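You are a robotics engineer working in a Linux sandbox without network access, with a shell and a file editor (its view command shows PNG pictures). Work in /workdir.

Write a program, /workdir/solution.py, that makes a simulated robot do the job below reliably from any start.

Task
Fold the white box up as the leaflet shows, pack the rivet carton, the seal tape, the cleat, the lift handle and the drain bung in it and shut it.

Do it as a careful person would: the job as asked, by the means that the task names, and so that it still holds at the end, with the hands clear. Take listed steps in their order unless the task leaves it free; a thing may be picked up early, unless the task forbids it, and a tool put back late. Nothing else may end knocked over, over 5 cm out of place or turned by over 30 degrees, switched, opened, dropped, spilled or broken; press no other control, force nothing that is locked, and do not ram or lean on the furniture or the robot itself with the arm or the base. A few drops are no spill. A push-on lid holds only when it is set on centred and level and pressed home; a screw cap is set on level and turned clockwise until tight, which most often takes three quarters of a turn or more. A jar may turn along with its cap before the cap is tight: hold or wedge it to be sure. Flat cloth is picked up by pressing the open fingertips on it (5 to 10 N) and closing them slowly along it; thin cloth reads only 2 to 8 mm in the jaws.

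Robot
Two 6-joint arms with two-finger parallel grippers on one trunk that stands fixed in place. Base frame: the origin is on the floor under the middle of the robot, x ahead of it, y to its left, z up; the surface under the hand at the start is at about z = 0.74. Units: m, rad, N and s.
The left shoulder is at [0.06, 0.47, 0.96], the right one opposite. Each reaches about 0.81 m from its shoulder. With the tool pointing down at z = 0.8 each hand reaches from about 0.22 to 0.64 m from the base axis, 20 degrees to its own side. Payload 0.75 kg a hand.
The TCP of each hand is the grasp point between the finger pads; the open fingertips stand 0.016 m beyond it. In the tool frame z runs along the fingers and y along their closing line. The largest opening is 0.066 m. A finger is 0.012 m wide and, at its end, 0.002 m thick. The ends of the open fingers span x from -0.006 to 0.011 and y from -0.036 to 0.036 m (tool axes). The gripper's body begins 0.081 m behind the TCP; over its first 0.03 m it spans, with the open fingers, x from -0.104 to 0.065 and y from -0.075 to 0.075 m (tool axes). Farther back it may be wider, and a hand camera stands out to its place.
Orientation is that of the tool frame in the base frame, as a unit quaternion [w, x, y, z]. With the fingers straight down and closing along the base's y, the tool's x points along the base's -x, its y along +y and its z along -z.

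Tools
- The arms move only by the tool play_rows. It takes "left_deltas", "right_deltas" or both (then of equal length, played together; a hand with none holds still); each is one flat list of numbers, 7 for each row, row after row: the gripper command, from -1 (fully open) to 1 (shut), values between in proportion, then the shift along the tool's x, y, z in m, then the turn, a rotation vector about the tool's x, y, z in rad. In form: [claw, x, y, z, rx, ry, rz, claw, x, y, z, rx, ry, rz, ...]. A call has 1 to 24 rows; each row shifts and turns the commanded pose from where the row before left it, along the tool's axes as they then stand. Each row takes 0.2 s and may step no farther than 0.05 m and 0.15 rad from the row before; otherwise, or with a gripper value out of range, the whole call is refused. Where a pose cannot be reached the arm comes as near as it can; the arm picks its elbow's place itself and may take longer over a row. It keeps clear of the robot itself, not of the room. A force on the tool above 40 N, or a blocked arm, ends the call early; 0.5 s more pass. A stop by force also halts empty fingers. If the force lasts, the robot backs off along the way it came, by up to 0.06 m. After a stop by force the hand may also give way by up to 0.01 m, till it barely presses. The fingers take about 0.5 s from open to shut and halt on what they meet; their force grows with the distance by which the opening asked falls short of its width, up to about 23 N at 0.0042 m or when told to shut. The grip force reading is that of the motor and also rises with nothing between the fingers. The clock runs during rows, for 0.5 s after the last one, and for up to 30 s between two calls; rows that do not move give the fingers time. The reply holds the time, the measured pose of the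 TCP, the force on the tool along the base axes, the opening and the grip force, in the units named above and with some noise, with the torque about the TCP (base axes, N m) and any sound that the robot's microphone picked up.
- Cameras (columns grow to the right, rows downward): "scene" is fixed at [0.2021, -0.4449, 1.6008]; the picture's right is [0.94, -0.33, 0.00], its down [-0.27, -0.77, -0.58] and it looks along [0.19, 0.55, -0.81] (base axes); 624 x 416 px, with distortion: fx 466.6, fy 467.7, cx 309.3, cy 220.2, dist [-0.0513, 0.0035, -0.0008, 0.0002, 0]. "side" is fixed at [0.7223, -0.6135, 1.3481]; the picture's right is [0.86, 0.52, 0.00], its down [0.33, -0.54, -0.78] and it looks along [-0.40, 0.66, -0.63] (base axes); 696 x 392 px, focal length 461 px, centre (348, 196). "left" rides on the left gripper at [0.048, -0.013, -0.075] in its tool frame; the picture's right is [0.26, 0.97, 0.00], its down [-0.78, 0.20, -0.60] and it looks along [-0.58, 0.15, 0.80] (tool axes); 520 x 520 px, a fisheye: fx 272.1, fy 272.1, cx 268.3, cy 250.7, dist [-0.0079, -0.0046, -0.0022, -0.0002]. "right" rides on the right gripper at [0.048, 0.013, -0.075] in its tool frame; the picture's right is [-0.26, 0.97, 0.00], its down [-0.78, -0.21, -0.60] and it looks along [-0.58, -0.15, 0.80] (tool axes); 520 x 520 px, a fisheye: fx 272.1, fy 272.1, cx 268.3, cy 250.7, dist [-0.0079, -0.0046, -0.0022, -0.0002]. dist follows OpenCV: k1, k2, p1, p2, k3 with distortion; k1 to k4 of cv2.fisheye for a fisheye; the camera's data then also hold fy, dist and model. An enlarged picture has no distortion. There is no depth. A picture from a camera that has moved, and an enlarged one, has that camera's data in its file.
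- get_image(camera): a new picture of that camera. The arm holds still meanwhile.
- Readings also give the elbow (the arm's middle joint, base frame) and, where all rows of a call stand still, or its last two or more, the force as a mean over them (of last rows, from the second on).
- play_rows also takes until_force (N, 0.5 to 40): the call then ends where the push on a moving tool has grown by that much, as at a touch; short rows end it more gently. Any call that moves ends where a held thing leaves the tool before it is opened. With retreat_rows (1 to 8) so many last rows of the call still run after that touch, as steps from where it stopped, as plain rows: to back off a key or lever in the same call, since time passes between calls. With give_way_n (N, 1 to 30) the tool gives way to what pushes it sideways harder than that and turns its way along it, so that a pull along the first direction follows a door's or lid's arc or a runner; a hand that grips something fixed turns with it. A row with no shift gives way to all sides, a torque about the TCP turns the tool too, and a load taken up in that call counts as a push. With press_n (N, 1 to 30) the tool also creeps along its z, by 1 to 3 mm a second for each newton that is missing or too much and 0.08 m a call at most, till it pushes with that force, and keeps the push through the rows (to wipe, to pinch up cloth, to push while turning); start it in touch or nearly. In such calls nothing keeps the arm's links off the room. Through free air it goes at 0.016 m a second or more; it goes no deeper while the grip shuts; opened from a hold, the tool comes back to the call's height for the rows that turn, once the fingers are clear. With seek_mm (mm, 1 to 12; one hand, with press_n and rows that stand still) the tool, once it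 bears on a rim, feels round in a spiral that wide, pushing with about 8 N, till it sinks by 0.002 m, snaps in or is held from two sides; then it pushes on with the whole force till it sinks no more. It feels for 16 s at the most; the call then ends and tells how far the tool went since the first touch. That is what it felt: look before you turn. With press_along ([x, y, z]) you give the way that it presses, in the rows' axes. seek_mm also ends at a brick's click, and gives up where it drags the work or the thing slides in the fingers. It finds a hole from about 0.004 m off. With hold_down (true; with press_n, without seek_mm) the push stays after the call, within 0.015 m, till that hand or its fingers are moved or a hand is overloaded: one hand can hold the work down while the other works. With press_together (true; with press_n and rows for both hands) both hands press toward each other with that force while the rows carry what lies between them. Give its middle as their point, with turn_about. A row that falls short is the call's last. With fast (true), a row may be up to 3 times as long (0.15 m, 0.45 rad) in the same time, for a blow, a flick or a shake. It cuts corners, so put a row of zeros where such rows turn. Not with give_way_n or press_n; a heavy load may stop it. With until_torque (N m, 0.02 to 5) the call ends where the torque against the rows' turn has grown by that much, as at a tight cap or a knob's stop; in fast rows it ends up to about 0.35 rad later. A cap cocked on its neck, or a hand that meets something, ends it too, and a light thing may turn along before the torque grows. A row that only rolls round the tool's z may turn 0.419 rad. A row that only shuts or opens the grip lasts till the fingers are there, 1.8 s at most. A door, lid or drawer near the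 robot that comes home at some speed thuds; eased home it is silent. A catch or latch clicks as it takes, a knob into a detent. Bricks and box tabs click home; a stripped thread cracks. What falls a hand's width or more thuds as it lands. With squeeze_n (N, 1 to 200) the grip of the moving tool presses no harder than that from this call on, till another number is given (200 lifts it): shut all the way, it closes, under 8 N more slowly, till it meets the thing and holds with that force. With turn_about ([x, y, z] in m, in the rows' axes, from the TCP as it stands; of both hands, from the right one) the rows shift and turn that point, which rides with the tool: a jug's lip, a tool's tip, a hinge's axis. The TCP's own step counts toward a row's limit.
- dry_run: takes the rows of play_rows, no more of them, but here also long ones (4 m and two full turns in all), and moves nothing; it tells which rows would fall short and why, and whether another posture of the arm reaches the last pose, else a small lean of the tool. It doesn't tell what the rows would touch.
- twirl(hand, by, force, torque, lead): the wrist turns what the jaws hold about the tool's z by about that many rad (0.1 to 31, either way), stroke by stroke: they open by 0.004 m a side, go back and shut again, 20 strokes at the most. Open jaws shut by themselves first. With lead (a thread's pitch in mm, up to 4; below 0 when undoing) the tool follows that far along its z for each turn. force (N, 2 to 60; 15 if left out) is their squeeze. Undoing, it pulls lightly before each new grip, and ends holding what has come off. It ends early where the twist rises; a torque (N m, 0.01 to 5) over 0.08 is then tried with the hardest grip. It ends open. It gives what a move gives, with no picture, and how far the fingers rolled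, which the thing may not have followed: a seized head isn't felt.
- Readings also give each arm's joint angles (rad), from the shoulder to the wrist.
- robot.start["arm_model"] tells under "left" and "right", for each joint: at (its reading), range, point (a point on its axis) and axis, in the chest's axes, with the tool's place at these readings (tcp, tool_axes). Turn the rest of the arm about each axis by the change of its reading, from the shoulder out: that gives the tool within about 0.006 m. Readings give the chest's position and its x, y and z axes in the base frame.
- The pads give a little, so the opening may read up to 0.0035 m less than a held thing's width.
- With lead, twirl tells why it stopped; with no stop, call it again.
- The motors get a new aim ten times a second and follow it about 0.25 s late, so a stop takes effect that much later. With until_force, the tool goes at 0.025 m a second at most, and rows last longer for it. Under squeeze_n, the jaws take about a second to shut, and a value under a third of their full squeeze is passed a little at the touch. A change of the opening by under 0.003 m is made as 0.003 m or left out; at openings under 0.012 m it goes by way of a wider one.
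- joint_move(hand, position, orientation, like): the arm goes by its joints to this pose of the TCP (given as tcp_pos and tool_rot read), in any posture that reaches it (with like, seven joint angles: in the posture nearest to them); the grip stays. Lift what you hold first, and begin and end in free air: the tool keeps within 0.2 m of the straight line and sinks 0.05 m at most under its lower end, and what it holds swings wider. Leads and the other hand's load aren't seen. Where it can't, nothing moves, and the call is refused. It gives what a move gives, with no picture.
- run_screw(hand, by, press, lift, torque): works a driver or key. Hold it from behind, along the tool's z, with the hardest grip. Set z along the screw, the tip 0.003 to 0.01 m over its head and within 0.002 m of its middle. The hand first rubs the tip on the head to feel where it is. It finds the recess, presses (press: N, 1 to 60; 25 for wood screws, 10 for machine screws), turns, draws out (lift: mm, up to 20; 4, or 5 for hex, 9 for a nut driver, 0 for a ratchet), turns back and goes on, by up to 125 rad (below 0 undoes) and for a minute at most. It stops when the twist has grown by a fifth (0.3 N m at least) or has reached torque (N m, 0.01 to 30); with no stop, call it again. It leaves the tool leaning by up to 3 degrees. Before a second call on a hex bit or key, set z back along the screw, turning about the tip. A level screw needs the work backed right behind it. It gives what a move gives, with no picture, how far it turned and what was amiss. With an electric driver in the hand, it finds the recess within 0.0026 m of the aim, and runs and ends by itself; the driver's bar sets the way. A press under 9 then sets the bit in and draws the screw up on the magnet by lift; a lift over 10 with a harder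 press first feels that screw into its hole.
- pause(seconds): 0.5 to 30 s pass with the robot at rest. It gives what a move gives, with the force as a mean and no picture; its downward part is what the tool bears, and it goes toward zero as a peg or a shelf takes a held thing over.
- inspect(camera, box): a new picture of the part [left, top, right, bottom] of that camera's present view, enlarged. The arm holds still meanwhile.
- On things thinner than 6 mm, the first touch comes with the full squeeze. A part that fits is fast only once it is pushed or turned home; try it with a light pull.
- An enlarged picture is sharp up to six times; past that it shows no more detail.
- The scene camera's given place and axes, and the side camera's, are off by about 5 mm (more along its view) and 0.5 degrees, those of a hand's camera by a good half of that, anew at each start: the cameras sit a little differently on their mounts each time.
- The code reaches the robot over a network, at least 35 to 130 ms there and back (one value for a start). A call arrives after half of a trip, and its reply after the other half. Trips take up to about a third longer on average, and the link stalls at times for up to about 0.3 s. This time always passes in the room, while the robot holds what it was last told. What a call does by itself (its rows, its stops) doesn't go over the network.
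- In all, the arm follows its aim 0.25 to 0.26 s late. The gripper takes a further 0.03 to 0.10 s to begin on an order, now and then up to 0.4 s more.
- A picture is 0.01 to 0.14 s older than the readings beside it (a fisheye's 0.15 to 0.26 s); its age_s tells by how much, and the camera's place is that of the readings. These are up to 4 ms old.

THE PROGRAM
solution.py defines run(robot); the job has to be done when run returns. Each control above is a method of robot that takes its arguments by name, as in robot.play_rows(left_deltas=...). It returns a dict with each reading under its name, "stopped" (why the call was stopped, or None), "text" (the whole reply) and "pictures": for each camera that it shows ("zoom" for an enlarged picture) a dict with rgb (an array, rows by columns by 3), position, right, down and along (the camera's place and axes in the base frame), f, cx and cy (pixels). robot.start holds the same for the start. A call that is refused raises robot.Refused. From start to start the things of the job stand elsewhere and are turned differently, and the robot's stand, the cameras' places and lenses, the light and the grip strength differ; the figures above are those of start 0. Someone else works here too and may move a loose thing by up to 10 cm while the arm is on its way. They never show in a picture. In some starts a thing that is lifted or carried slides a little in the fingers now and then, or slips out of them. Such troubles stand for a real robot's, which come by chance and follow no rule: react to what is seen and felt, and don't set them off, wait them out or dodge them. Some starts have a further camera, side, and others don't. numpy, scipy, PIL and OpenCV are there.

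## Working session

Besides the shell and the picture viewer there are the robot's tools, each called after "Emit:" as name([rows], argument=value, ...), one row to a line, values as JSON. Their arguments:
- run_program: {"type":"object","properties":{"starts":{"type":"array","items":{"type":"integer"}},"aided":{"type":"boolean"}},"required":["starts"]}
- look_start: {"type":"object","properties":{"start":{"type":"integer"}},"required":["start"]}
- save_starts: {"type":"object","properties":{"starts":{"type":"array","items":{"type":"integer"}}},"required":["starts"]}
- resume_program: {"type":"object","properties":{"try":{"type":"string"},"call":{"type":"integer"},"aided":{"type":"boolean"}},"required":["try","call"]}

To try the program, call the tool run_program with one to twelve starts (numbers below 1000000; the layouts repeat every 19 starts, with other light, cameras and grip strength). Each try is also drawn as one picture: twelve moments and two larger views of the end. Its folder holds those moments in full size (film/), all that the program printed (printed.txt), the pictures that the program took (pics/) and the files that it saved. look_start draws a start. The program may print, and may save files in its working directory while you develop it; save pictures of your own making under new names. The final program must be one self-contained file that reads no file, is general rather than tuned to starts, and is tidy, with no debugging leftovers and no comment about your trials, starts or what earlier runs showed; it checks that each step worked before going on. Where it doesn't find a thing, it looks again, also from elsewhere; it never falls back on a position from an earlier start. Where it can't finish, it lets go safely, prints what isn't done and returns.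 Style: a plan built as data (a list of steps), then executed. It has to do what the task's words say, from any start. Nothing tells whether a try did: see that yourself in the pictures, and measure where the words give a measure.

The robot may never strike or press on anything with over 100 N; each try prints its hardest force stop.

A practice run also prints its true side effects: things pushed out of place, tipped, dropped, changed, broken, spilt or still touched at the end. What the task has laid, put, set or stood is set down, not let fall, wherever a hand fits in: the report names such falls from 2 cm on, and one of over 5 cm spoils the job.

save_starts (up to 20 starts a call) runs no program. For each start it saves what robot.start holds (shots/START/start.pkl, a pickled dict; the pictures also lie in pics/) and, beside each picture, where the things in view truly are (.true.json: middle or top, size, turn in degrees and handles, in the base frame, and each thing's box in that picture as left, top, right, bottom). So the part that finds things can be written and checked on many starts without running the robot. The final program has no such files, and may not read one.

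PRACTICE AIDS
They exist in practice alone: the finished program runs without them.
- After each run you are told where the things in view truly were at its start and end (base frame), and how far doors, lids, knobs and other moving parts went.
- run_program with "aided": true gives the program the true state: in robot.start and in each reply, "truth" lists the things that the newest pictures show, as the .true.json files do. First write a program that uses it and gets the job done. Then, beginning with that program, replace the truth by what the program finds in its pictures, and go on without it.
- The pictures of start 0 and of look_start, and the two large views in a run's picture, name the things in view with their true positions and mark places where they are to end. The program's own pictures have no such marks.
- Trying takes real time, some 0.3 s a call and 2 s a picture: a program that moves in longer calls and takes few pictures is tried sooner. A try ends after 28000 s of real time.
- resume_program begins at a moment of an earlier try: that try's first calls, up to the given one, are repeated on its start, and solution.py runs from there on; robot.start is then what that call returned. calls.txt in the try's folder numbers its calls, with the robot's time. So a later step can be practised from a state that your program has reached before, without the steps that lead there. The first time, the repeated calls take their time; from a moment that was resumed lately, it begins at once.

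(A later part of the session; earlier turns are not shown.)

View /workdir/pics/a.png

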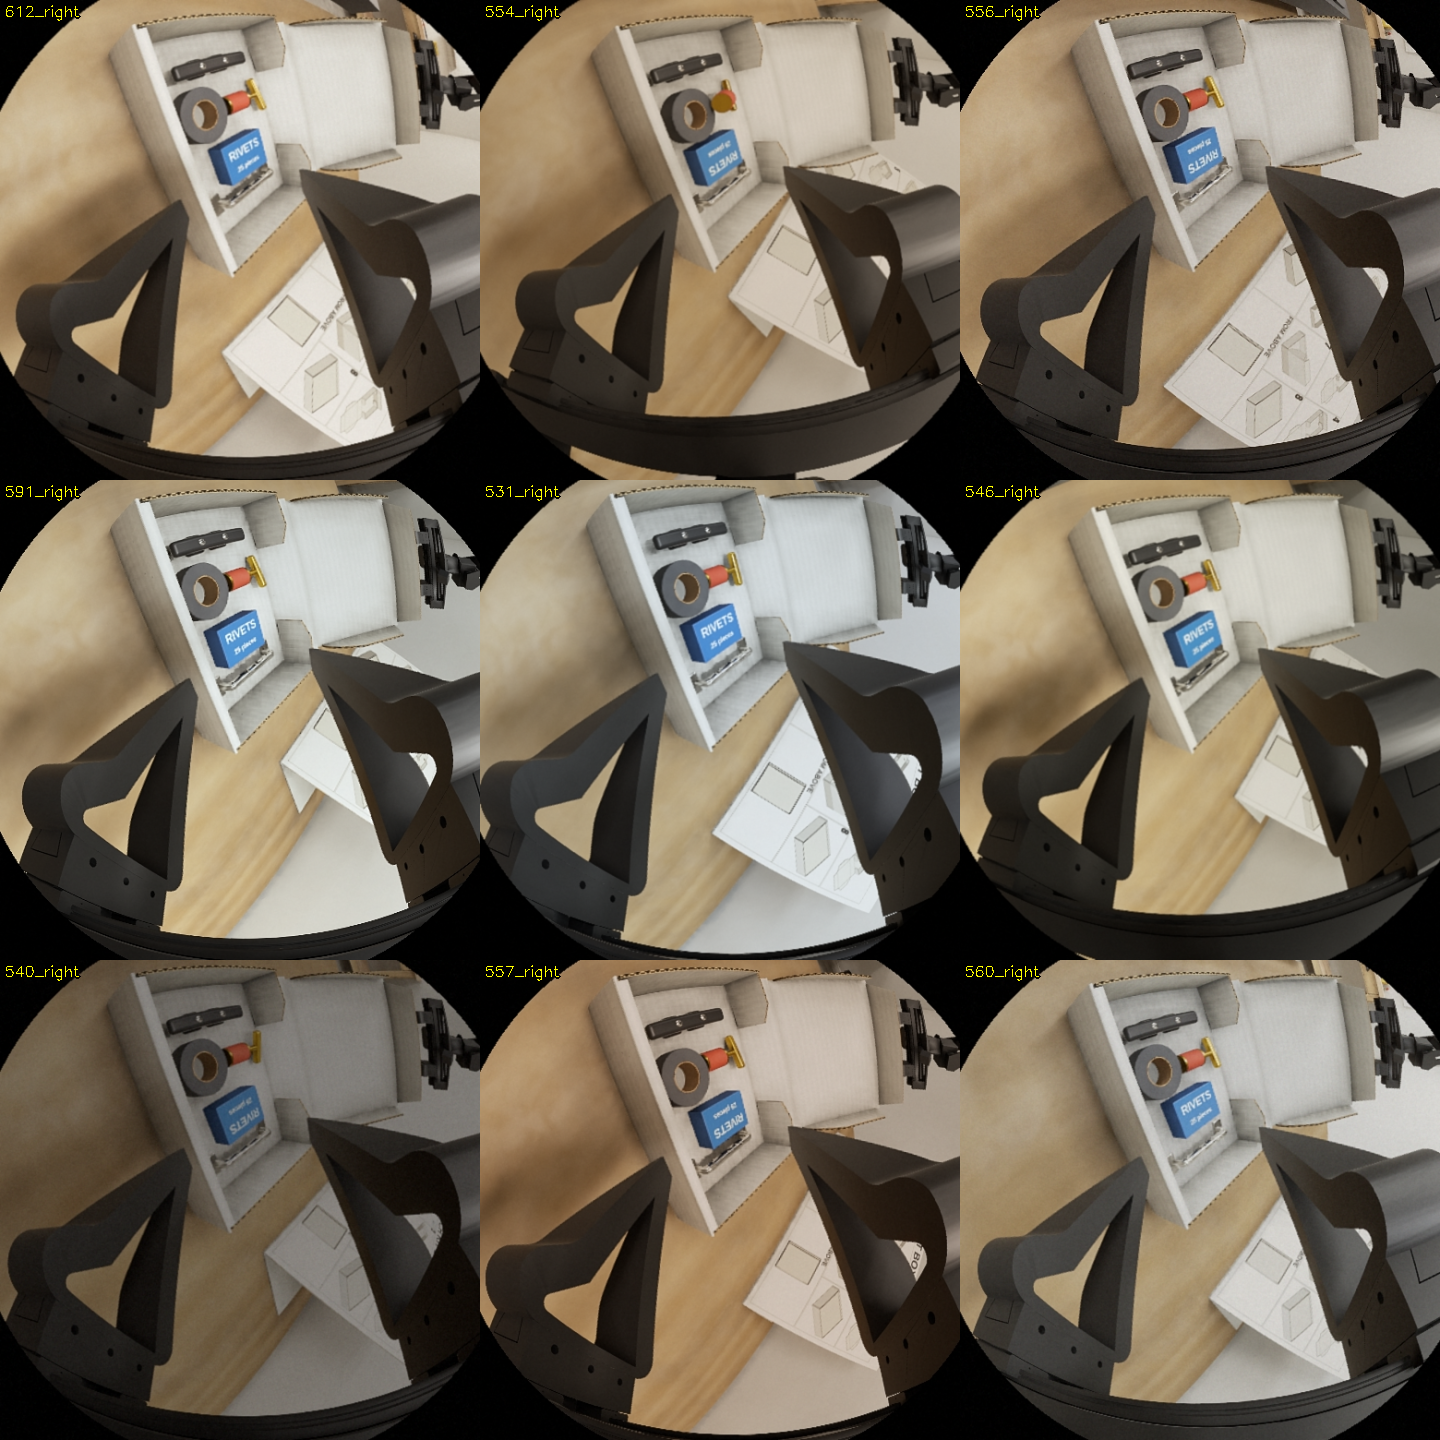

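View /workdir/pics/a.png

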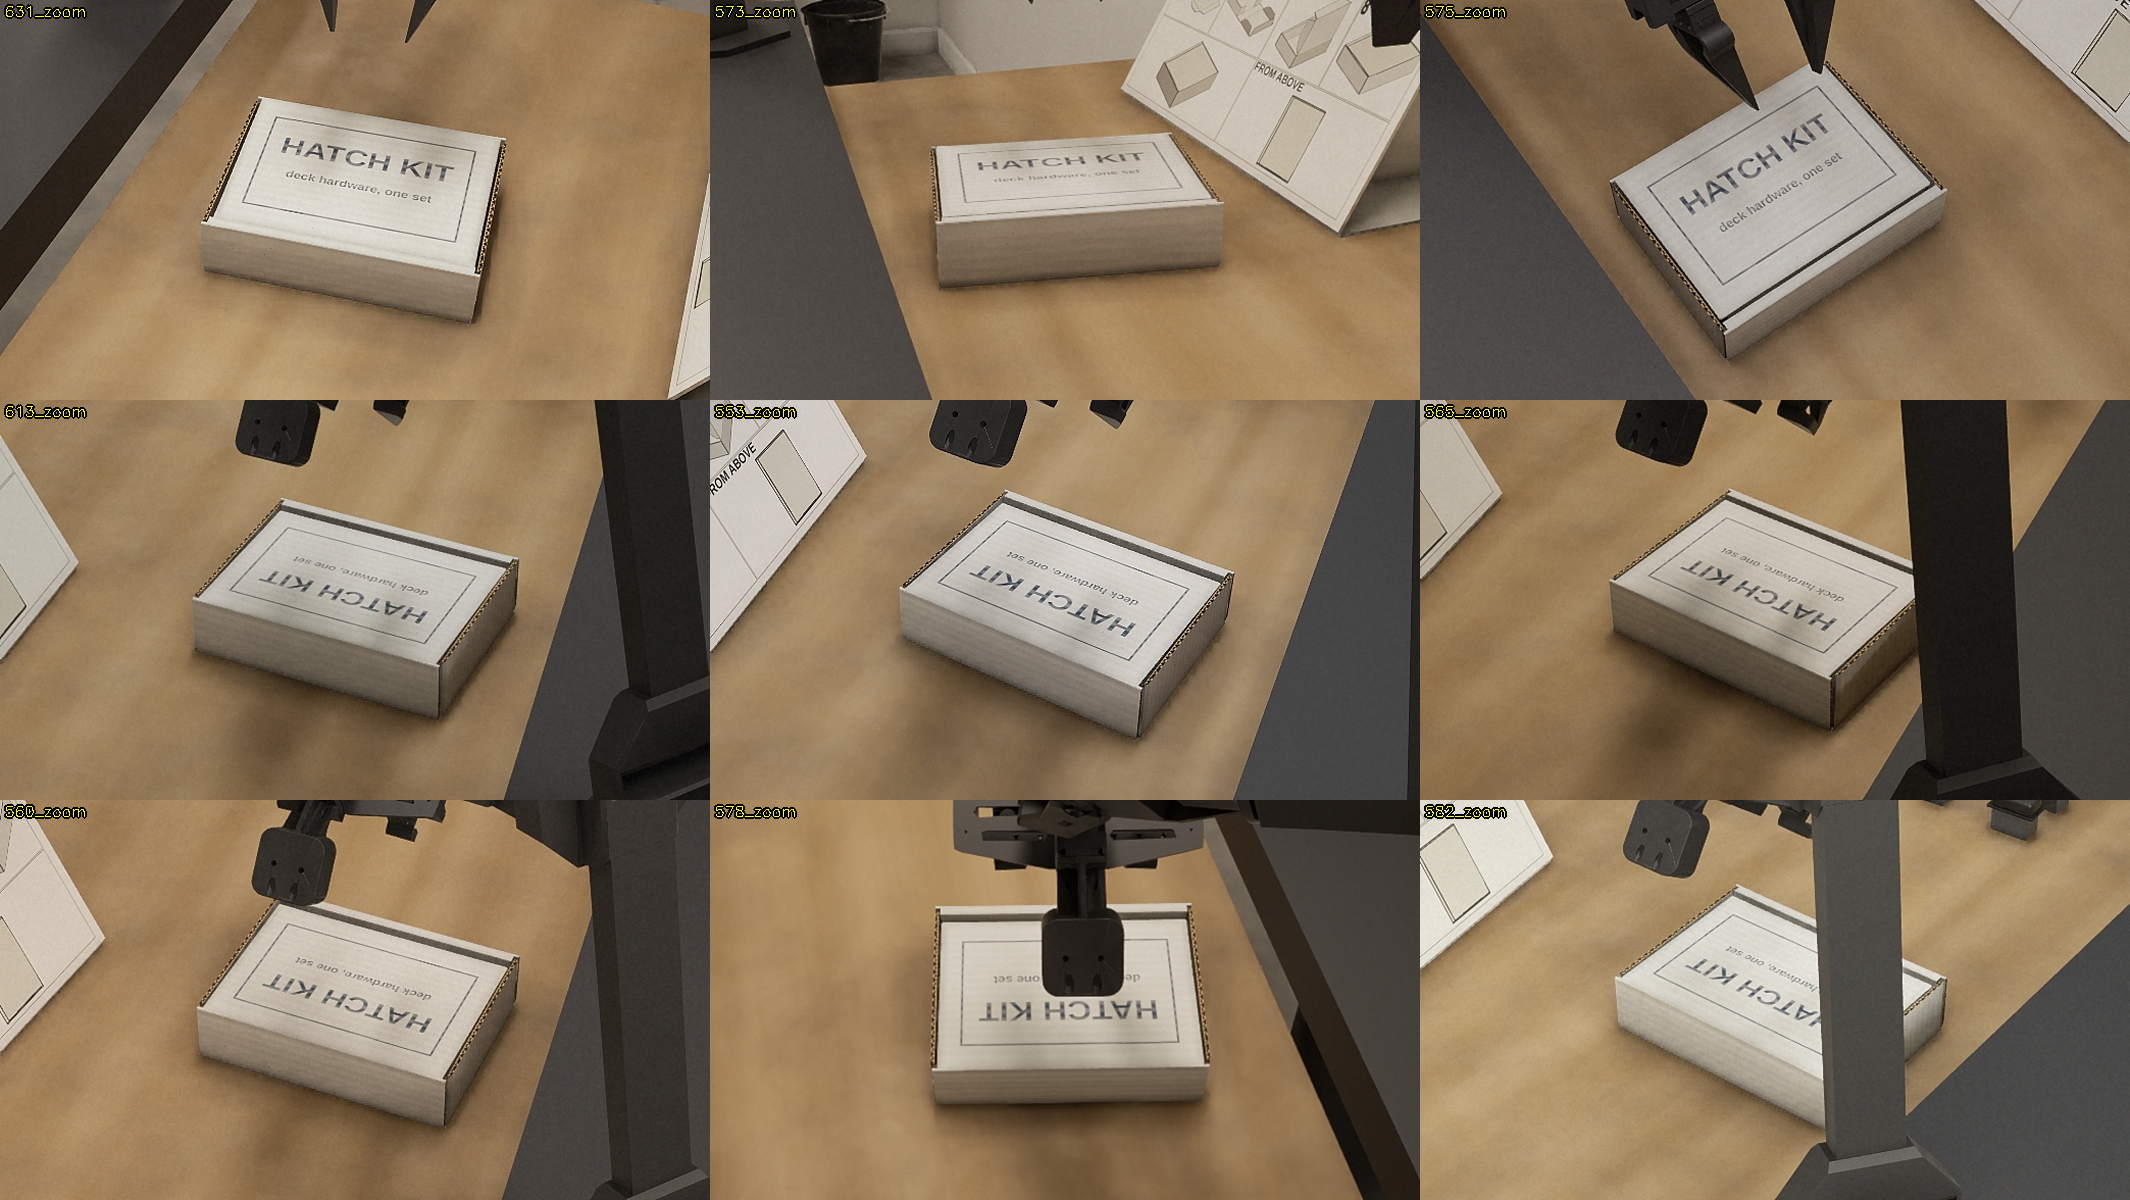

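Emit:
run_program(starts=[427,392,398,404,405,406])

```text
start 427: the program ran to its end; ended at 1130 s after 640 calls; force stops 0; side effects: none; picture: runs/144_start427/film.png
truly, at the start (base frame, m): white box middle [0.275, 0.279, 0.741], turned -27.0 degrees; rivet carton middle [0.364, -0.12, 0.75], turned 20.0 degrees; white box inside top [0.276, 0.28, 0.743], turned -27.0 degrees; seal tape middle [0.525, -0.033, 0.749], turned 166.0 degrees; cleat middle [0.623, 0.074, 0.749], turned -3.0 degrees; lift handle middle [0.476, 0.068, 0.75], turned 15.0 degrees; drain bung middle [0.353, 0.027, 0.75], turned 4.0 degrees; white box right back ear middle [0.433, 0.312, 0.741], turned to 0.0 degrees (shut 90.0, open 0.0); leaflet middle [0.635, 0.401, 0.873], turned -97.0 degrees; white box right lid wing middle [0.469, 0.405, 0.741], turned to 0.0 degrees (shut 90.0, open 0.0); white box right side middle [0.388, 0.222, 0.741], turned to 0.0 degrees (shut 90.0, open 0.0); white box back wall middle [0.321, 0.369, 0.741], turned to -0.0 degrees (shut 90.0, open 0.0); white box lid middle [0.364, 0.455, 0.741], turned to 0.0 degrees (shut 90.0, open 0.0); lamp rocker middle [0.32, -0.18, 0.759], turned -87.0 degrees; white box right front ear middle [0.342, 0.13, 0.741], turned to -0.0 degrees (shut 90.0, open 0.0); white box lid flap middle [0.405, 0.537, 0.741], turned to 0.0 degrees (shut 90.0, open 0.0)
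truly, at the end (base frame, m): white box middle [0.313, 0.203, 0.741], turned 0.0 degrees; rivet carton middle [0.344, 0.203, 0.753], turned -91.0 degrees; white box inside top [0.313, 0.205, 0.743], turned 0.0 degrees; seal tape middle [0.288, 0.174, 0.752], turned -159.0 degrees; cleat middle [0.249, 0.201, 0.752], turned 90.0 degrees; lift handle middle [0.382, 0.2, 0.753], turned 89.0 degrees; drain bung middle [0.293, 0.233, 0.753], turned 89.0 degrees; horn rocker middle [0.32, -0.348, 0.759], turned -92.0 degrees; lamp rocker middle [0.32, -0.292, 0.759], turned -88.0 degrees; main switch grip middle [0.405, -0.338, 0.756], turned -96.0 degrees; lamp rocker middle [0.32, -0.236, 0.759], turned -94.0 degrees; white box left back ear middle [0.238, 0.277, 0.766], turned to 89.3 degrees (shut 90.0, open 0.0); white box back wall middle [0.313, 0.281, 0.766], turned to 86.6 degrees (shut 90.0, open 0.0); power outlet barrel middle [0.405, -0.27, 0.76], turned -90.0 degrees; white box lid middle [0.313, 0.212, 0.802], turned to 84.3 degrees (shut 90.0, open 0.0); white box left lid wing middle [0.197, 0.209, 0.803], turned to -3.7 degrees (shut 90.0, open 0.0)
truly, parts that move: white box right back ear turns from 90 (shut) to 0 (open) degrees: 0 at the start, -30.4 to 153.5 on the way, 90.6 at the end; white box right lid wing turns from 90 (shut) to 0 (open) degrees: 0 at the start, 0 to 166 on the way, 91.6 at the end; white box right side turns from 90 (shut) to 0 (open) degrees: 0 at the start, 0 to 149.1 on the way, 89.4 at the end; white box back wall turns from 90 (shut) to 0 (open) degrees: -0 at the start, -1 to 91.2 on the way, 86.6 at the end; white box lid turns from 90 (shut) to 0 (open) degrees: 0 at the start, -6.5 to 90.3 on the way, 84.3 at the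 end; white box right front ear turns from 90 (shut) to 0 (open) degrees: -0 at the start, -30 to 151.2 on the way, 89.6 at the end; white box lid flap turns from 90 (shut) to 0 (open) degrees: 0 at the start, -14.5 to 132.3 on the way, 91.8 at the end; white box left back ear turns from 90 (shut) to 0 (open) degrees: 0 at the start, -24.8 to 155.1 on the way, 89.3 at the end
Done: find the blank and the things
Done: fold the far side up
Done: fold the near side up
Done: fold the near back ear in
Done: fold the far back ear in
Done: fold the far front ear in
Done: fold the near front ear in
Done: raise the front wall
Done: roll the inner wall over
Done: press the tabs home
Done: lift the lid off the table
Done: fold the far wing
Done: crease the far wing
Done: fold the near wing
Done: crease the near wing
Done: fold the flap
Done: bring the tray near the things
Done: pack the rivet carton
Done: pack the seal tape
Done: pack the cleat
Done: pack the lift handle
Done: pack the drain bung
Done: shut the lid (attempt 3)
Done: take the hands away

start 392: the program ran to its end; ended at 995 s after 551 calls; force stops 0; side effects: none; picture: runs/144_start392/film.png
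truly, at the start (base frame, m): white box middle [0.414, 0.213, 0.741], turned 1.0 degrees; rivet carton middle [0.304, -0.219, 0.75], turned -29.0 degrees; white box inside top [0.414, 0.214, 0.743], turned 1.0 degrees; seal tape middle [0.539, -0.081, 0.749], turned -146.0 degrees; cleat middle [0.554, -0.271, 0.749], turned 38.0 degrees; lift handle middle [0.353, -0.049, 0.75], turned 119.0 degrees; drain bung middle [0.443, -0.11, 0.75], turned -19.0 degrees; white box front wall middle [0.416, 0.111, 0.741], turned to -0.0 degrees (shut 90.0, open 0.0); white box left side middle [0.288, 0.21, 0.741], turned to 0.0 degrees (shut 90.0, open 0.0); white box wall top middle [0.417, 0.083, 0.741], turned to -0.0 degrees (shut 90.0, open 0.0); white box left front ear middle [0.29, 0.108, 0.741], turned to -0.0 degrees (shut 90.0, open 0.0); white box back wall middle [0.412, 0.314, 0.741], turned to -0.0 degrees (shut 90.0, open 0.0); white box inner wall middle [0.418, 0.056, 0.741], turned to -0.0 degrees (shut 90.0, open 0.0); white box left back ear middle [0.286, 0.311, 0.741], turned to 0.0 degrees (shut 90.0, open 0.0); white box right side middle [0.54, 0.215, 0.741], turned to 0.0 degrees (shut 90.0, open 0.0); white box right front ear middle [0.542, 0.113, 0.741], turned to -0.0 degrees (shut 90.0, open 0.0)
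truly, at the end (base frame, m): white box middle [0.356, 0.098, 0.741], turned -13.0 degrees; rivet carton middle [0.387, 0.091, 0.753], turned -102.0 degrees; white box inside top [0.357, 0.1, 0.743], turned -13.0 degrees; seal tape middle [0.331, 0.081, 0.752], turned -76.0 degrees; cleat middle [0.292, 0.109, 0.752], turned 78.0 degrees; lift handle middle [0.422, 0.084, 0.753], turned -103.0 degrees; drain bung middle [0.347, 0.131, 0.759], turned 79.0 degrees; lamp rocker middle [0.37, -0.386, 0.759], turned -94.0 degrees; lamp rocker middle [0.37, -0.442, 0.759], turned -88.0 degrees; lamp rocker middle [0.37, -0.33, 0.759], turned -87.0 degrees; horn rocker middle [0.37, -0.498, 0.759], turned -92.0 degrees; power outlet barrel middle [0.455, -0.42, 0.76], turned -90.0 degrees; voltmeter middle [0.455, -0.345, 0.754], turned -86.0 degrees; main switch grip middle [0.455, -0.488, 0.756], turned -96.0 degrees; white box left back ear middle [0.3, 0.186, 0.766], turned to 89.4 degrees (shut 90.0, open 0.0); cube relay middle [0.53, -0.421, 0.758], turned -93.0 degrees
truly, parts that move: white box front wall turns from 90 (shut) to 0 (open) degrees: -0 at the start, -3.4 to 91.1 on the way, 89.4 at the end; white box left side turns from 90 (shut) to 0 (open) degrees: 0 at the start, 0 to 147.7 on the way, 88.8 at the end; white box wall top turns from 90 (shut) to 0 (open) degrees: -0 at the start, -0.1 to 97.3 on the way, 83.9 at the end; white box left front ear turns from 90 (shut) to 0 (open) degrees: -0 at the start, -26.3 to 153.8 on the way, 89.6 at the end; white box back wall turns from 90 (shut) to 0 (open) degrees: -0 at the start, -1.1 to 90.5 on the way, 87.5 at the end; white box inner wall turns from 90 (shut) to 0 (open) degrees: -0 at the start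, -0 to 109.8 on the way, 95.2 at the end; white box left back ear turns from 90 (shut) to 0 (open) degrees: 0 at the start, -26.6 to 155.1 on the way, 89.4 at the end; white box right side turns from 90 (shut) to 0 (open) degrees: 0 at the start, 0 to 146.7 on the way, 89 at the end
Done: find the blank and the things
Done: fold the far side up
Done: fold the near side up
Done: fold the near back ear in
Done: fold the far back ear in
Done: fold the far front ear in
Done: fold the near front ear in
Done: raise the front wall
Done: roll the inner wall over
Done: press the tabs home
Done: lift the lid off the table
Done: fold the far wing
Done: crease the far wing (attempt 2)
Done: fold the near wing
Done: crease the near wing
Done: fold the flap
Done: bring the tray near the things
Done: pack the rivet carton
Done: pack the seal tape
Done: pack the cleat
Done: pack the lift handle
Done: pack the drain bung
Done: shut the lid
Done: take the hands away

start 398: the program ran to its end; ended at 996 s after 547 calls; force stops 0; side effects: none; picture: runs/144_start398/film.png
truly, at the start (base frame, m): white box middle [0.362, 0.187, 0.741], turned 16.0 degrees; rivet carton middle [0.283, -0.16, 0.75], turned -20.0 degrees; white box inside top [0.362, 0.188, 0.743], turned 16.0 degrees; seal tape middle [0.555, -0.169, 0.749], turned 166.0 degrees; cleat middle [0.403, -0.036, 0.749], turned -156.0 degrees; lift handle middle [0.431, -0.117, 0.75], turned -31.0 degrees; drain bung middle [0.292, -0.063, 0.75], turned 0.0 degrees; white box front wall middle [0.391, 0.089, 0.741], turned to -0.0 degrees (shut 90.0, open 0.0); white box left side middle [0.241, 0.151, 0.741], turned to 0.0 degrees (shut 90.0, open 0.0); white box left front ear middle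 [0.27, 0.053, 0.741], turned to -0.0 degrees (shut 90.0, open 0.0); white box wall top middle [0.399, 0.063, 0.741], turned to -0.0 degrees (shut 90.0, open 0.0); white box inner wall middle [0.407, 0.036, 0.741], turned to -0.0 degrees (shut 90.0, open 0.0); lamp rocker middle [0.37, -0.33, 0.759], turned -87.0 degrees; white box back wall middle [0.334, 0.284, 0.741], turned to -0.0 degrees (shut 90.0, open 0.0); white box left back ear middle [0.213, 0.248, 0.741], turned to 0.0 degrees (shut 90.0, open 0.0); white box right side middle [0.484, 0.222, 0.741], turned to 0.0 degrees (shut 90.0, open 0.0)
truly, at the end (base frame, m): white box middle [0.328, 0.125, 0.741], turned 5.0 degrees; rivet carton middle [0.359, 0.125, 0.753], turned -83.0 degrees; white box inside top [0.328, 0.126, 0.743], turned 5.0 degrees; seal tape middle [0.309, 0.099, 0.752], turned -158.0 degrees; cleat middle [0.267, 0.119, 0.752], turned -84.0 degrees; lift handle middle [0.397, 0.133, 0.753], turned 95.0 degrees; drain bung middle [0.304, 0.151, 0.753], turned 95.0 degrees; lamp rocker middle [0.37, -0.386, 0.759], turned -94.0 degrees; lamp rocker middle [0.37, -0.442, 0.759], turned -88.0 degrees; lamp rocker middle [0.37, -0.33, 0.759], turned -87.0 degrees; horn rocker middle [0.37, -0.498, 0.759], turned -92.0 degrees; power outlet barrel middle [0.455, -0.42, 0.76], turned -90.0 degrees; voltmeter middle [0.455, -0.345, 0.754], turned -86.0 degrees; main switch grip middle [0.455, -0.488, 0.756], turned -96.0 degrees; white box back wall middle [0.321, 0.202, 0.766], turned to 87.5 degrees (shut 90.0, open 0.0); cube relay middle [0.53, -0.421, 0.758], turned -93.0 degrees
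truly, parts that move: white box front wall turns from 90 (shut) to 0 (open) degrees: -0 at the start, -3.1 to 90.6 on the way, 89.4 at the end; white box left side turns from 90 (shut) to 0 (open) degrees: 0 at the start, 0 to 148.7 on the way, 89.7 at the end; white box left front ear turns from 90 (shut) to 0 (open) degrees: -0 at the start, -28.5 to 152.5 on the way, 89.6 at the end; white box wall top turns from 90 (shut) to 0 (open) degrees: -0 at the start, -0.1 to 97.4 on the way, 89 at the end; white box inner wall turns from 90 (shut) to 0 (open) degrees: -0 at the start, -0 to 109.9 on the way, 90.1 at the end; white box back wall turns from 90 (shut) to 0 (open) degrees: -0 at the start, -1.1 to 90.5 on the way, 87.5 at the end; white box left back ear turns from 90 (shut) to 0 (open) degrees: 0 at the start, -28.8 to 155.3 on the way, 89.4 at the end; white box right side turns from 90 (shut) to 0 (open) degrees: 0 at the start, 0 to 149.7 on the way, 90 at the end
Done: find the blank and the things
Done: fold the far side up
Done: fold the near side up
Done: fold the near back ear in
Done: fold the far back ear in
Done: fold the far front ear in
Done: fold the near front ear in
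Done: raise the front wall
Done: roll the inner wall over
Done: press the tabs home
Done: lift the lid off the table
Done: fold the far wing
Done: crease the far wing
Done: fold the near wing
Done: crease the near wing
Done: fold the flap
Done: bring the tray near the things
Done: pack the rivet carton
Done: pack the seal tape
Done: pack the cleat
Done: pack the lift handle
Done: pack the drain bung
Done: shut the lid
Done: take the hands away

start 404: the program ran to its end; ended at 997 s after 575 calls; force stops 0; side effects: none; picture: runs/144_start404/film.png
truly, at the start (base frame, m): white box middle [0.388, 0.143, 0.741], turned -21.0 degrees; rivet carton middle [0.361, -0.146, 0.75], turned 108.0 degrees; white box inside top [0.388, 0.144, 0.743], turned -21.0 degrees; seal tape middle [0.649, -0.194, 0.749], turned -98.0 degrees; cleat middle [0.511, -0.297, 0.749], turned 33.0 degrees; lift handle middle [0.499, -0.056, 0.75], turned 178.0 degrees; drain bung middle [0.539, -0.183, 0.75], turned 31.0 degrees; white box front wall middle [0.352, 0.048, 0.741], turned to -0.0 degrees (shut 90.0, open 0.0); white box wall top middle [0.342, 0.022, 0.741], turned to -0.0 degrees (shut 90.0, open 0.0); white box inner wall middle [0.333, -0.004, 0.741], turned to -0.0 degrees (shut 90.0, open 0.0); white box left front ear middle [0.234, 0.091, 0.741], turned to -0.0 degrees (shut 90.0, open 0.0); white box right front ear middle [0.47, 0.002, 0.741], turned to -0.0 degrees (shut 90.0, open 0.0); white box left side middle [0.27, 0.187, 0.741], turned to 0.0 degrees (shut 90.0, open 0.0); lamp rocker middle [0.42, -0.38, 0.759], turned -87.0 degrees; white box right side middle [0.506, 0.098, 0.741], turned to 0.0 degrees (shut 90.0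, open 0.0); white box back wall middle [0.423, 0.237, 0.741], turned to -0.0 degrees (shut 90.0, open 0.0)
truly, at the end (base frame, m): white box middle [0.372, 0.07, 0.741], turned -13.0 degrees; rivet carton middle [0.401, 0.063, 0.753], turned 78.0 degrees; white box inside top [0.373, 0.072, 0.743], turned -13.0 degrees; cleat middle [0.308, 0.083, 0.752], turned -102.0 degrees; lift handle middle [0.44, 0.057, 0.753], turned -103.0 degrees; drain bung middle [0.356, 0.114, 0.753], turned 78.0 degrees; lamp rocker middle [0.42, -0.38, 0.759], turned -87.0 degrees; lamp rocker middle [0.42, -0.436, 0.759], turned -94.0 degrees; lamp rocker middle [0.42, -0.492, 0.759], turned -88.0 degrees; horn rocker middle [0.42, -0.548, 0.759], turned -92.0 degrees; voltmeter middle [0.505, -0.395, 0.754], turned -86.0 degrees; power outlet barrel middle [0.505, -0.47, 0.76], turned -90.0 degrees; main switch grip middle [0.505, -0.538, 0.756], turned -96.0 degrees; white box left back ear middle [0.316, 0.158, 0.766], turned to 89.4 degrees (shut 90.0, open 0.0); cube relay middle [0.58, -0.405, 0.758], turned -85.0 degrees; white box back wall middle [0.389, 0.146, 0.766], turned to 87.4 degrees (shut 90.0, open 0.0)
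truly, parts that move: white box front wall turns from 90 (shut) to 0 (open) degrees: -0 at the start, -1.8 to 90.8 on the way, 89.4 at the end; white box wall top turns from 90 (shut) to 0 (open) degrees: -0 at the start, -0.1 to 97.2 on the way, 88.9 at the end; white box inner wall turns from 90 (shut) to 0 (open) degrees: -0 at the start, -0 to 111.7 on the way, 90.3 at the end; white box left front ear turns from 90 (shut) to 0 (open) degrees: -0 at the start, -30.5 to 152.4 on the way, 89.6 at the end; white box right front ear turns from 90 (shut) to 0 (open) degrees: -0 at the start, -28.2 to 151.2 on the way, 89.6 at the end; white box left side turns from 90 (shut) to 0 (open) degrees: 0 at the start, 0 to 149.3 on the way, 89.7 at the end; white box right side turns from 90 (shut) to 0 (open) degrees: 0 at the start, 0 to 148.5 on the way, 89.8 at the end; white box back wall turns from 90 (shut) to 0 (open) degrees: -0 at the start, -1 to 90.5 on the way, 87.4 at the end
Done: find the blank and the things
Done: fold the far side up
Done: fold the near side up
Done: fold the near back ear in
Done: fold the far back ear in
Done: fold the far front ear in
Done: fold the near front ear in
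Done: raise the front wall
Done: roll the inner wall over
Done: press the tabs home
Done: lift the lid off the table
Done: fold the far wing
Done: crease the far wing
Done: fold the near wing
Done: crease the near wing
Done: fold the flap
Done: bring the tray near the things
Done: pack the rivet carton
Done: pack the seal tape
Done: pack the cleat
Done: pack the lift handle
Done: pack the drain bung
Done: shut the lid
Done: take the hands away

start 405: the program ran to its end; ended at 951 s after 524 calls; force stops 0; side effects: none; picture: runs/144_start405/film.png
truly, at the start (base frame, m): white box middle [0.401, 0.099, 0.741], turned 8.0 degrees; rivet carton middle [0.508, -0.193, 0.75], turned 93.0 degrees; white box inside top [0.401, 0.1, 0.743], turned 8.0 degrees; seal tape middle [0.632, -0.188, 0.749], turned -16.0 degrees; cleat middle [0.434, -0.168, 0.749], turned -54.0 degrees; lift handle middle [0.326, -0.335, 0.75], turned -167.0 degrees; drain bung middle [0.341, -0.163, 0.75], turned -19.0 degrees; white box left side middle [0.276, 0.082, 0.741], turned to 0.0 degrees (shut 90.0, open 0.0); white box front wall middle [0.414, -0.002, 0.741], turned to -0.0 degrees (shut 90.0, open 0.0); white box left front ear middle [0.29, -0.02, 0.741], turned to -0.0 degrees (shut 90.0, open 0.0); white box wall top middle [0.418, -0.029, 0.741], turned to -0.0 degrees (shut 90.0, open 0.0); white box back wall middle [0.388, 0.199, 0.741], turned to -0.0 degrees (shut 90.0, open 0.0); white box left back ear middle [0.263, 0.182, 0.741], turned to 0.0 degrees (shut 90.0, open 0.0); white box inner wall middle [0.422, -0.057, 0.741], turned to -0.0 degrees (shut 90.0, open 0.0); lamp rocker middle [0.37, -0.43, 0.759], turned -87.0 degrees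; voltmeter middle [0.455, -0.445, 0.754], turned -86.0 degrees
truly, at the end (base frame, m): white box middle [0.357, 0.075, 0.741], turned -8.0 degrees; rivet carton middle [0.385, 0.07, 0.753], turned 83.0 degrees; white box inside top [0.357, 0.077, 0.743], turned -8.0 degrees; seal tape middle [0.332, 0.055, 0.752], turned 58.0 degrees; cleat middle [0.29, 0.081, 0.752], turned -97.0 degrees; lift handle middle [0.424, 0.067, 0.753], turned 82.0 degrees; drain bung middle [0.339, 0.106, 0.753], turned 83.0 degrees; lamp rocker middle [0.37, -0.43, 0.759], turned -87.0 degrees; lamp rocker middle [0.37, -0.486, 0.759], turned -94.0 degrees; lamp rocker middle [0.37, -0.542, 0.759], turned -88.0 degrees; voltmeter middle [0.455, -0.445, 0.754], turned -86.0 degrees; power outlet barrel middle [0.455, -0.52, 0.76], turned -90.0 degrees; horn rocker middle [0.37, -0.598, 0.759], turned -92.0 degrees; cube relay middle [0.53, -0.455, 0.758], turned -85.0 degrees; main switch grip middle [0.455, -0.588, 0.756], turned -96.0 degrees; white box left back ear middle [0.293, 0.158, 0.766], turned to 89.4 degrees (shut 90.0, open 0.0)
truly, parts that move: white box left side turns from 90 (shut) to 0 (open) degrees: 0 at the start, 0 to 150.7 on the way, 89 at the end; white box front wall turns from 90 (shut) to 0 (open) degrees: -0 at the start, -3.2 to 90.5 on the way, 89.4 at the end; white box left front ear turns from 90 (shut) to 0 (open) degrees: -0 at the start, -35.5 to 152.8 on the way, 89.6 at the end; white box wall top turns from 90 (shut) to 0 (open) degrees: -0 at the start, -0.1 to 97.3 on the way, 88.1 at the end; white box back wall turns from 90 (shut) to 0 (open) degrees: -0 at the start, -1 to 90.5 on the way, 87.5 at the end; white box left back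 ear turns from 90 (shut) to 0 (open) degrees: 0 at the start, -35.9 to 154.8 on the way, 89.4 at the end; white box inner wall turns from 90 (shut) to 0 (open) degrees: -0 at the start, -0 to 110.4 on the way, 91.1 at the end; white box lid flap turns from 90 (shut) to 0 (open) degrees: 0 at the start, -13.8 to 117.2 on the way, 86.1 at the end
Done: find the blank and the things
Done: fold the far side up
Done: fold the near side up
Done: fold the near back ear in
Done: fold the far back ear in
Done: fold the far front ear in
Done: fold the near front ear in
Done: raise the front wall
Done: roll the inner wall over
Done: press the tabs home
Done: lift the lid off the table
Done: fold the far wing
Done: crease the far wing
Done: fold the near wing
Done: crease the near wing
Done: fold the flap
Done: bring the tray near the things
Done: pack the rivet carton
Done: pack the seal tape
Done: pack the cleat
Done: pack the lift handle
Done: pack the drain bung
Done: shut the lid
Done: take the hands away

start 406: the program ran to its end; ended at 980 s after 533 calls; force stops 0; side effects: none; picture: runs/144_start406/film.png
truly, at the start (base frame, m): white box middle [0.354, 0.163, 0.741], turned 20.0 degrees; rivet carton middle [0.525, -0.121, 0.75], turned 4.0 degrees; white box inside top [0.353, 0.165, 0.743], turned 20.0 degrees; seal tape middle [0.54, -0.244, 0.749], turned -53.0 degrees; cleat middle [0.602, -0.03, 0.749], turned 145.0 degrees; lift handle middle [0.435, -0.082, 0.75], turned -31.0 degrees; drain bung middle [0.323, -0.115, 0.75], turned 19.0 degrees; lamp rocker middle [0.37, -0.33, 0.759], turned -87.0 degrees; white box front wall middle [0.388, 0.068, 0.741], turned to -0.0 degrees (shut 90.0, open 0.0); white box left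 side middle [0.235, 0.121, 0.741], turned to 0.0 degrees (shut 90.0, open 0.0); white box back wall middle [0.32, 0.259, 0.741], turned to -0.0 degrees (shut 90.0, open 0.0); white box wall top middle [0.397, 0.042, 0.741], turned to -0.0 degrees (shut 90.0, open 0.0); white box left front ear middle [0.269, 0.025, 0.741], turned to -0.0 degrees (shut 90.0, open 0.0); voltmeter middle [0.455, -0.345, 0.754], turned -86.0 degrees; white box left back ear middle [0.201, 0.216, 0.741], turned to 0.0 degrees (shut 90.0, open 0.0); white box inner wall middle [0.406, 0.016, 0.741], turned to -0.0 degrees (shut 90.0, open 0.0)
truly, at the end (base frame, m): white box middle [0.329, 0.059, 0.741], turned 5.0 degrees; rivet carton middle [0.358, 0.061, 0.753], turned 95.0 degrees; white box inside top [0.328, 0.061, 0.743], turned 5.0 degrees; cleat middle [0.265, 0.054, 0.752], turned -83.0 degrees; lift handle middle [0.394, 0.068, 0.753], turned -84.0 degrees; drain bung middle [0.304, 0.092, 0.753], turned 96.0 degrees; lamp rocker middle [0.37, -0.386, 0.759], turned -94.0 degrees; lamp rocker middle [0.37, -0.442, 0.759], turned -88.0 degrees; lamp rocker middle [0.37, -0.33, 0.759], turned -87.0 degrees; horn rocker middle [0.37, -0.498, 0.759], turned -92.0 degrees; power outlet barrel middle [0.455, -0.42, 0.76], turned -90.0 degrees; voltmeter middle [0.455, -0.345, 0.754], turned -86.0 degrees; main switch grip middle [0.455, -0.488, 0.756], turned -96.0 degrees; cube relay middle [0.53, -0.421, 0.758], turned -93.0 degrees; cube relay middle [0.53, -0.355, 0.758], turned -85.0 degrees; white box back wall middle [0.322, 0.137, 0.766], turned to 87.5 degrees (shut 90.0, open 0.0)
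truly, parts that move: white box front wall turns from 90 (shut) to 0 (open) degrees: -0 at the start, -2.4 to 90.6 on the way, 89.4 at the end; white box left side turns from 90 (shut) to 0 (open) degrees: 0 at the start, 0 to 149.5 on the way, 89.7 at the end; white box back wall turns from 90 (shut) to 0 (open) degrees: -0 at the start, -1 to 90.5 on the way, 87.5 at the end; white box wall top turns from 90 (shut) to 0 (open) degrees: -0 at the start, -0 to 97.3 on the way, 88.9 at the end; white box left front ear turns from 90 (shut) to 0 (open) degrees: -0 at the start, -31.3 to 153.1 on the way, 89.6 at the end; white box left back ear turns from 90 (shut) to 0 (open) degrees: 0 at the start, -31.7 to 155.1 on the way, 86.4 at the end; white box inner wall turns from 90 (shut) to 0 (open) degrees: -0 at the start, -0 to 110.1 on the way, 90.2 at the end; white box lid flap turns from 90 (shut) to 0 (open) degrees: 0 at the start, -10.9 to 117 on the way, 85.8 at the end
Done: find the blank and the things
Done: fold the far side up
Done: fold the near side up
Done: fold the near back ear in
Done: fold the far back ear in
Done: fold the far front ear in
Done: fold the near front ear in
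Done: raise the front wall
Done: roll the inner wall over
Done: press the tabs home
Done: lift the lid off the table
Done: fold the far wing
Done: crease the far wing
Done: fold the near wing
Done: crease the near wing
Done: fold the flap
Done: bring the tray near the things
Done: pack the rivet carton
Done: pack the seal tape
Done: pack the cleat
Done: pack the lift handle
Done: pack the drain bung
Done: shut the lid
Done: take the hands away
```

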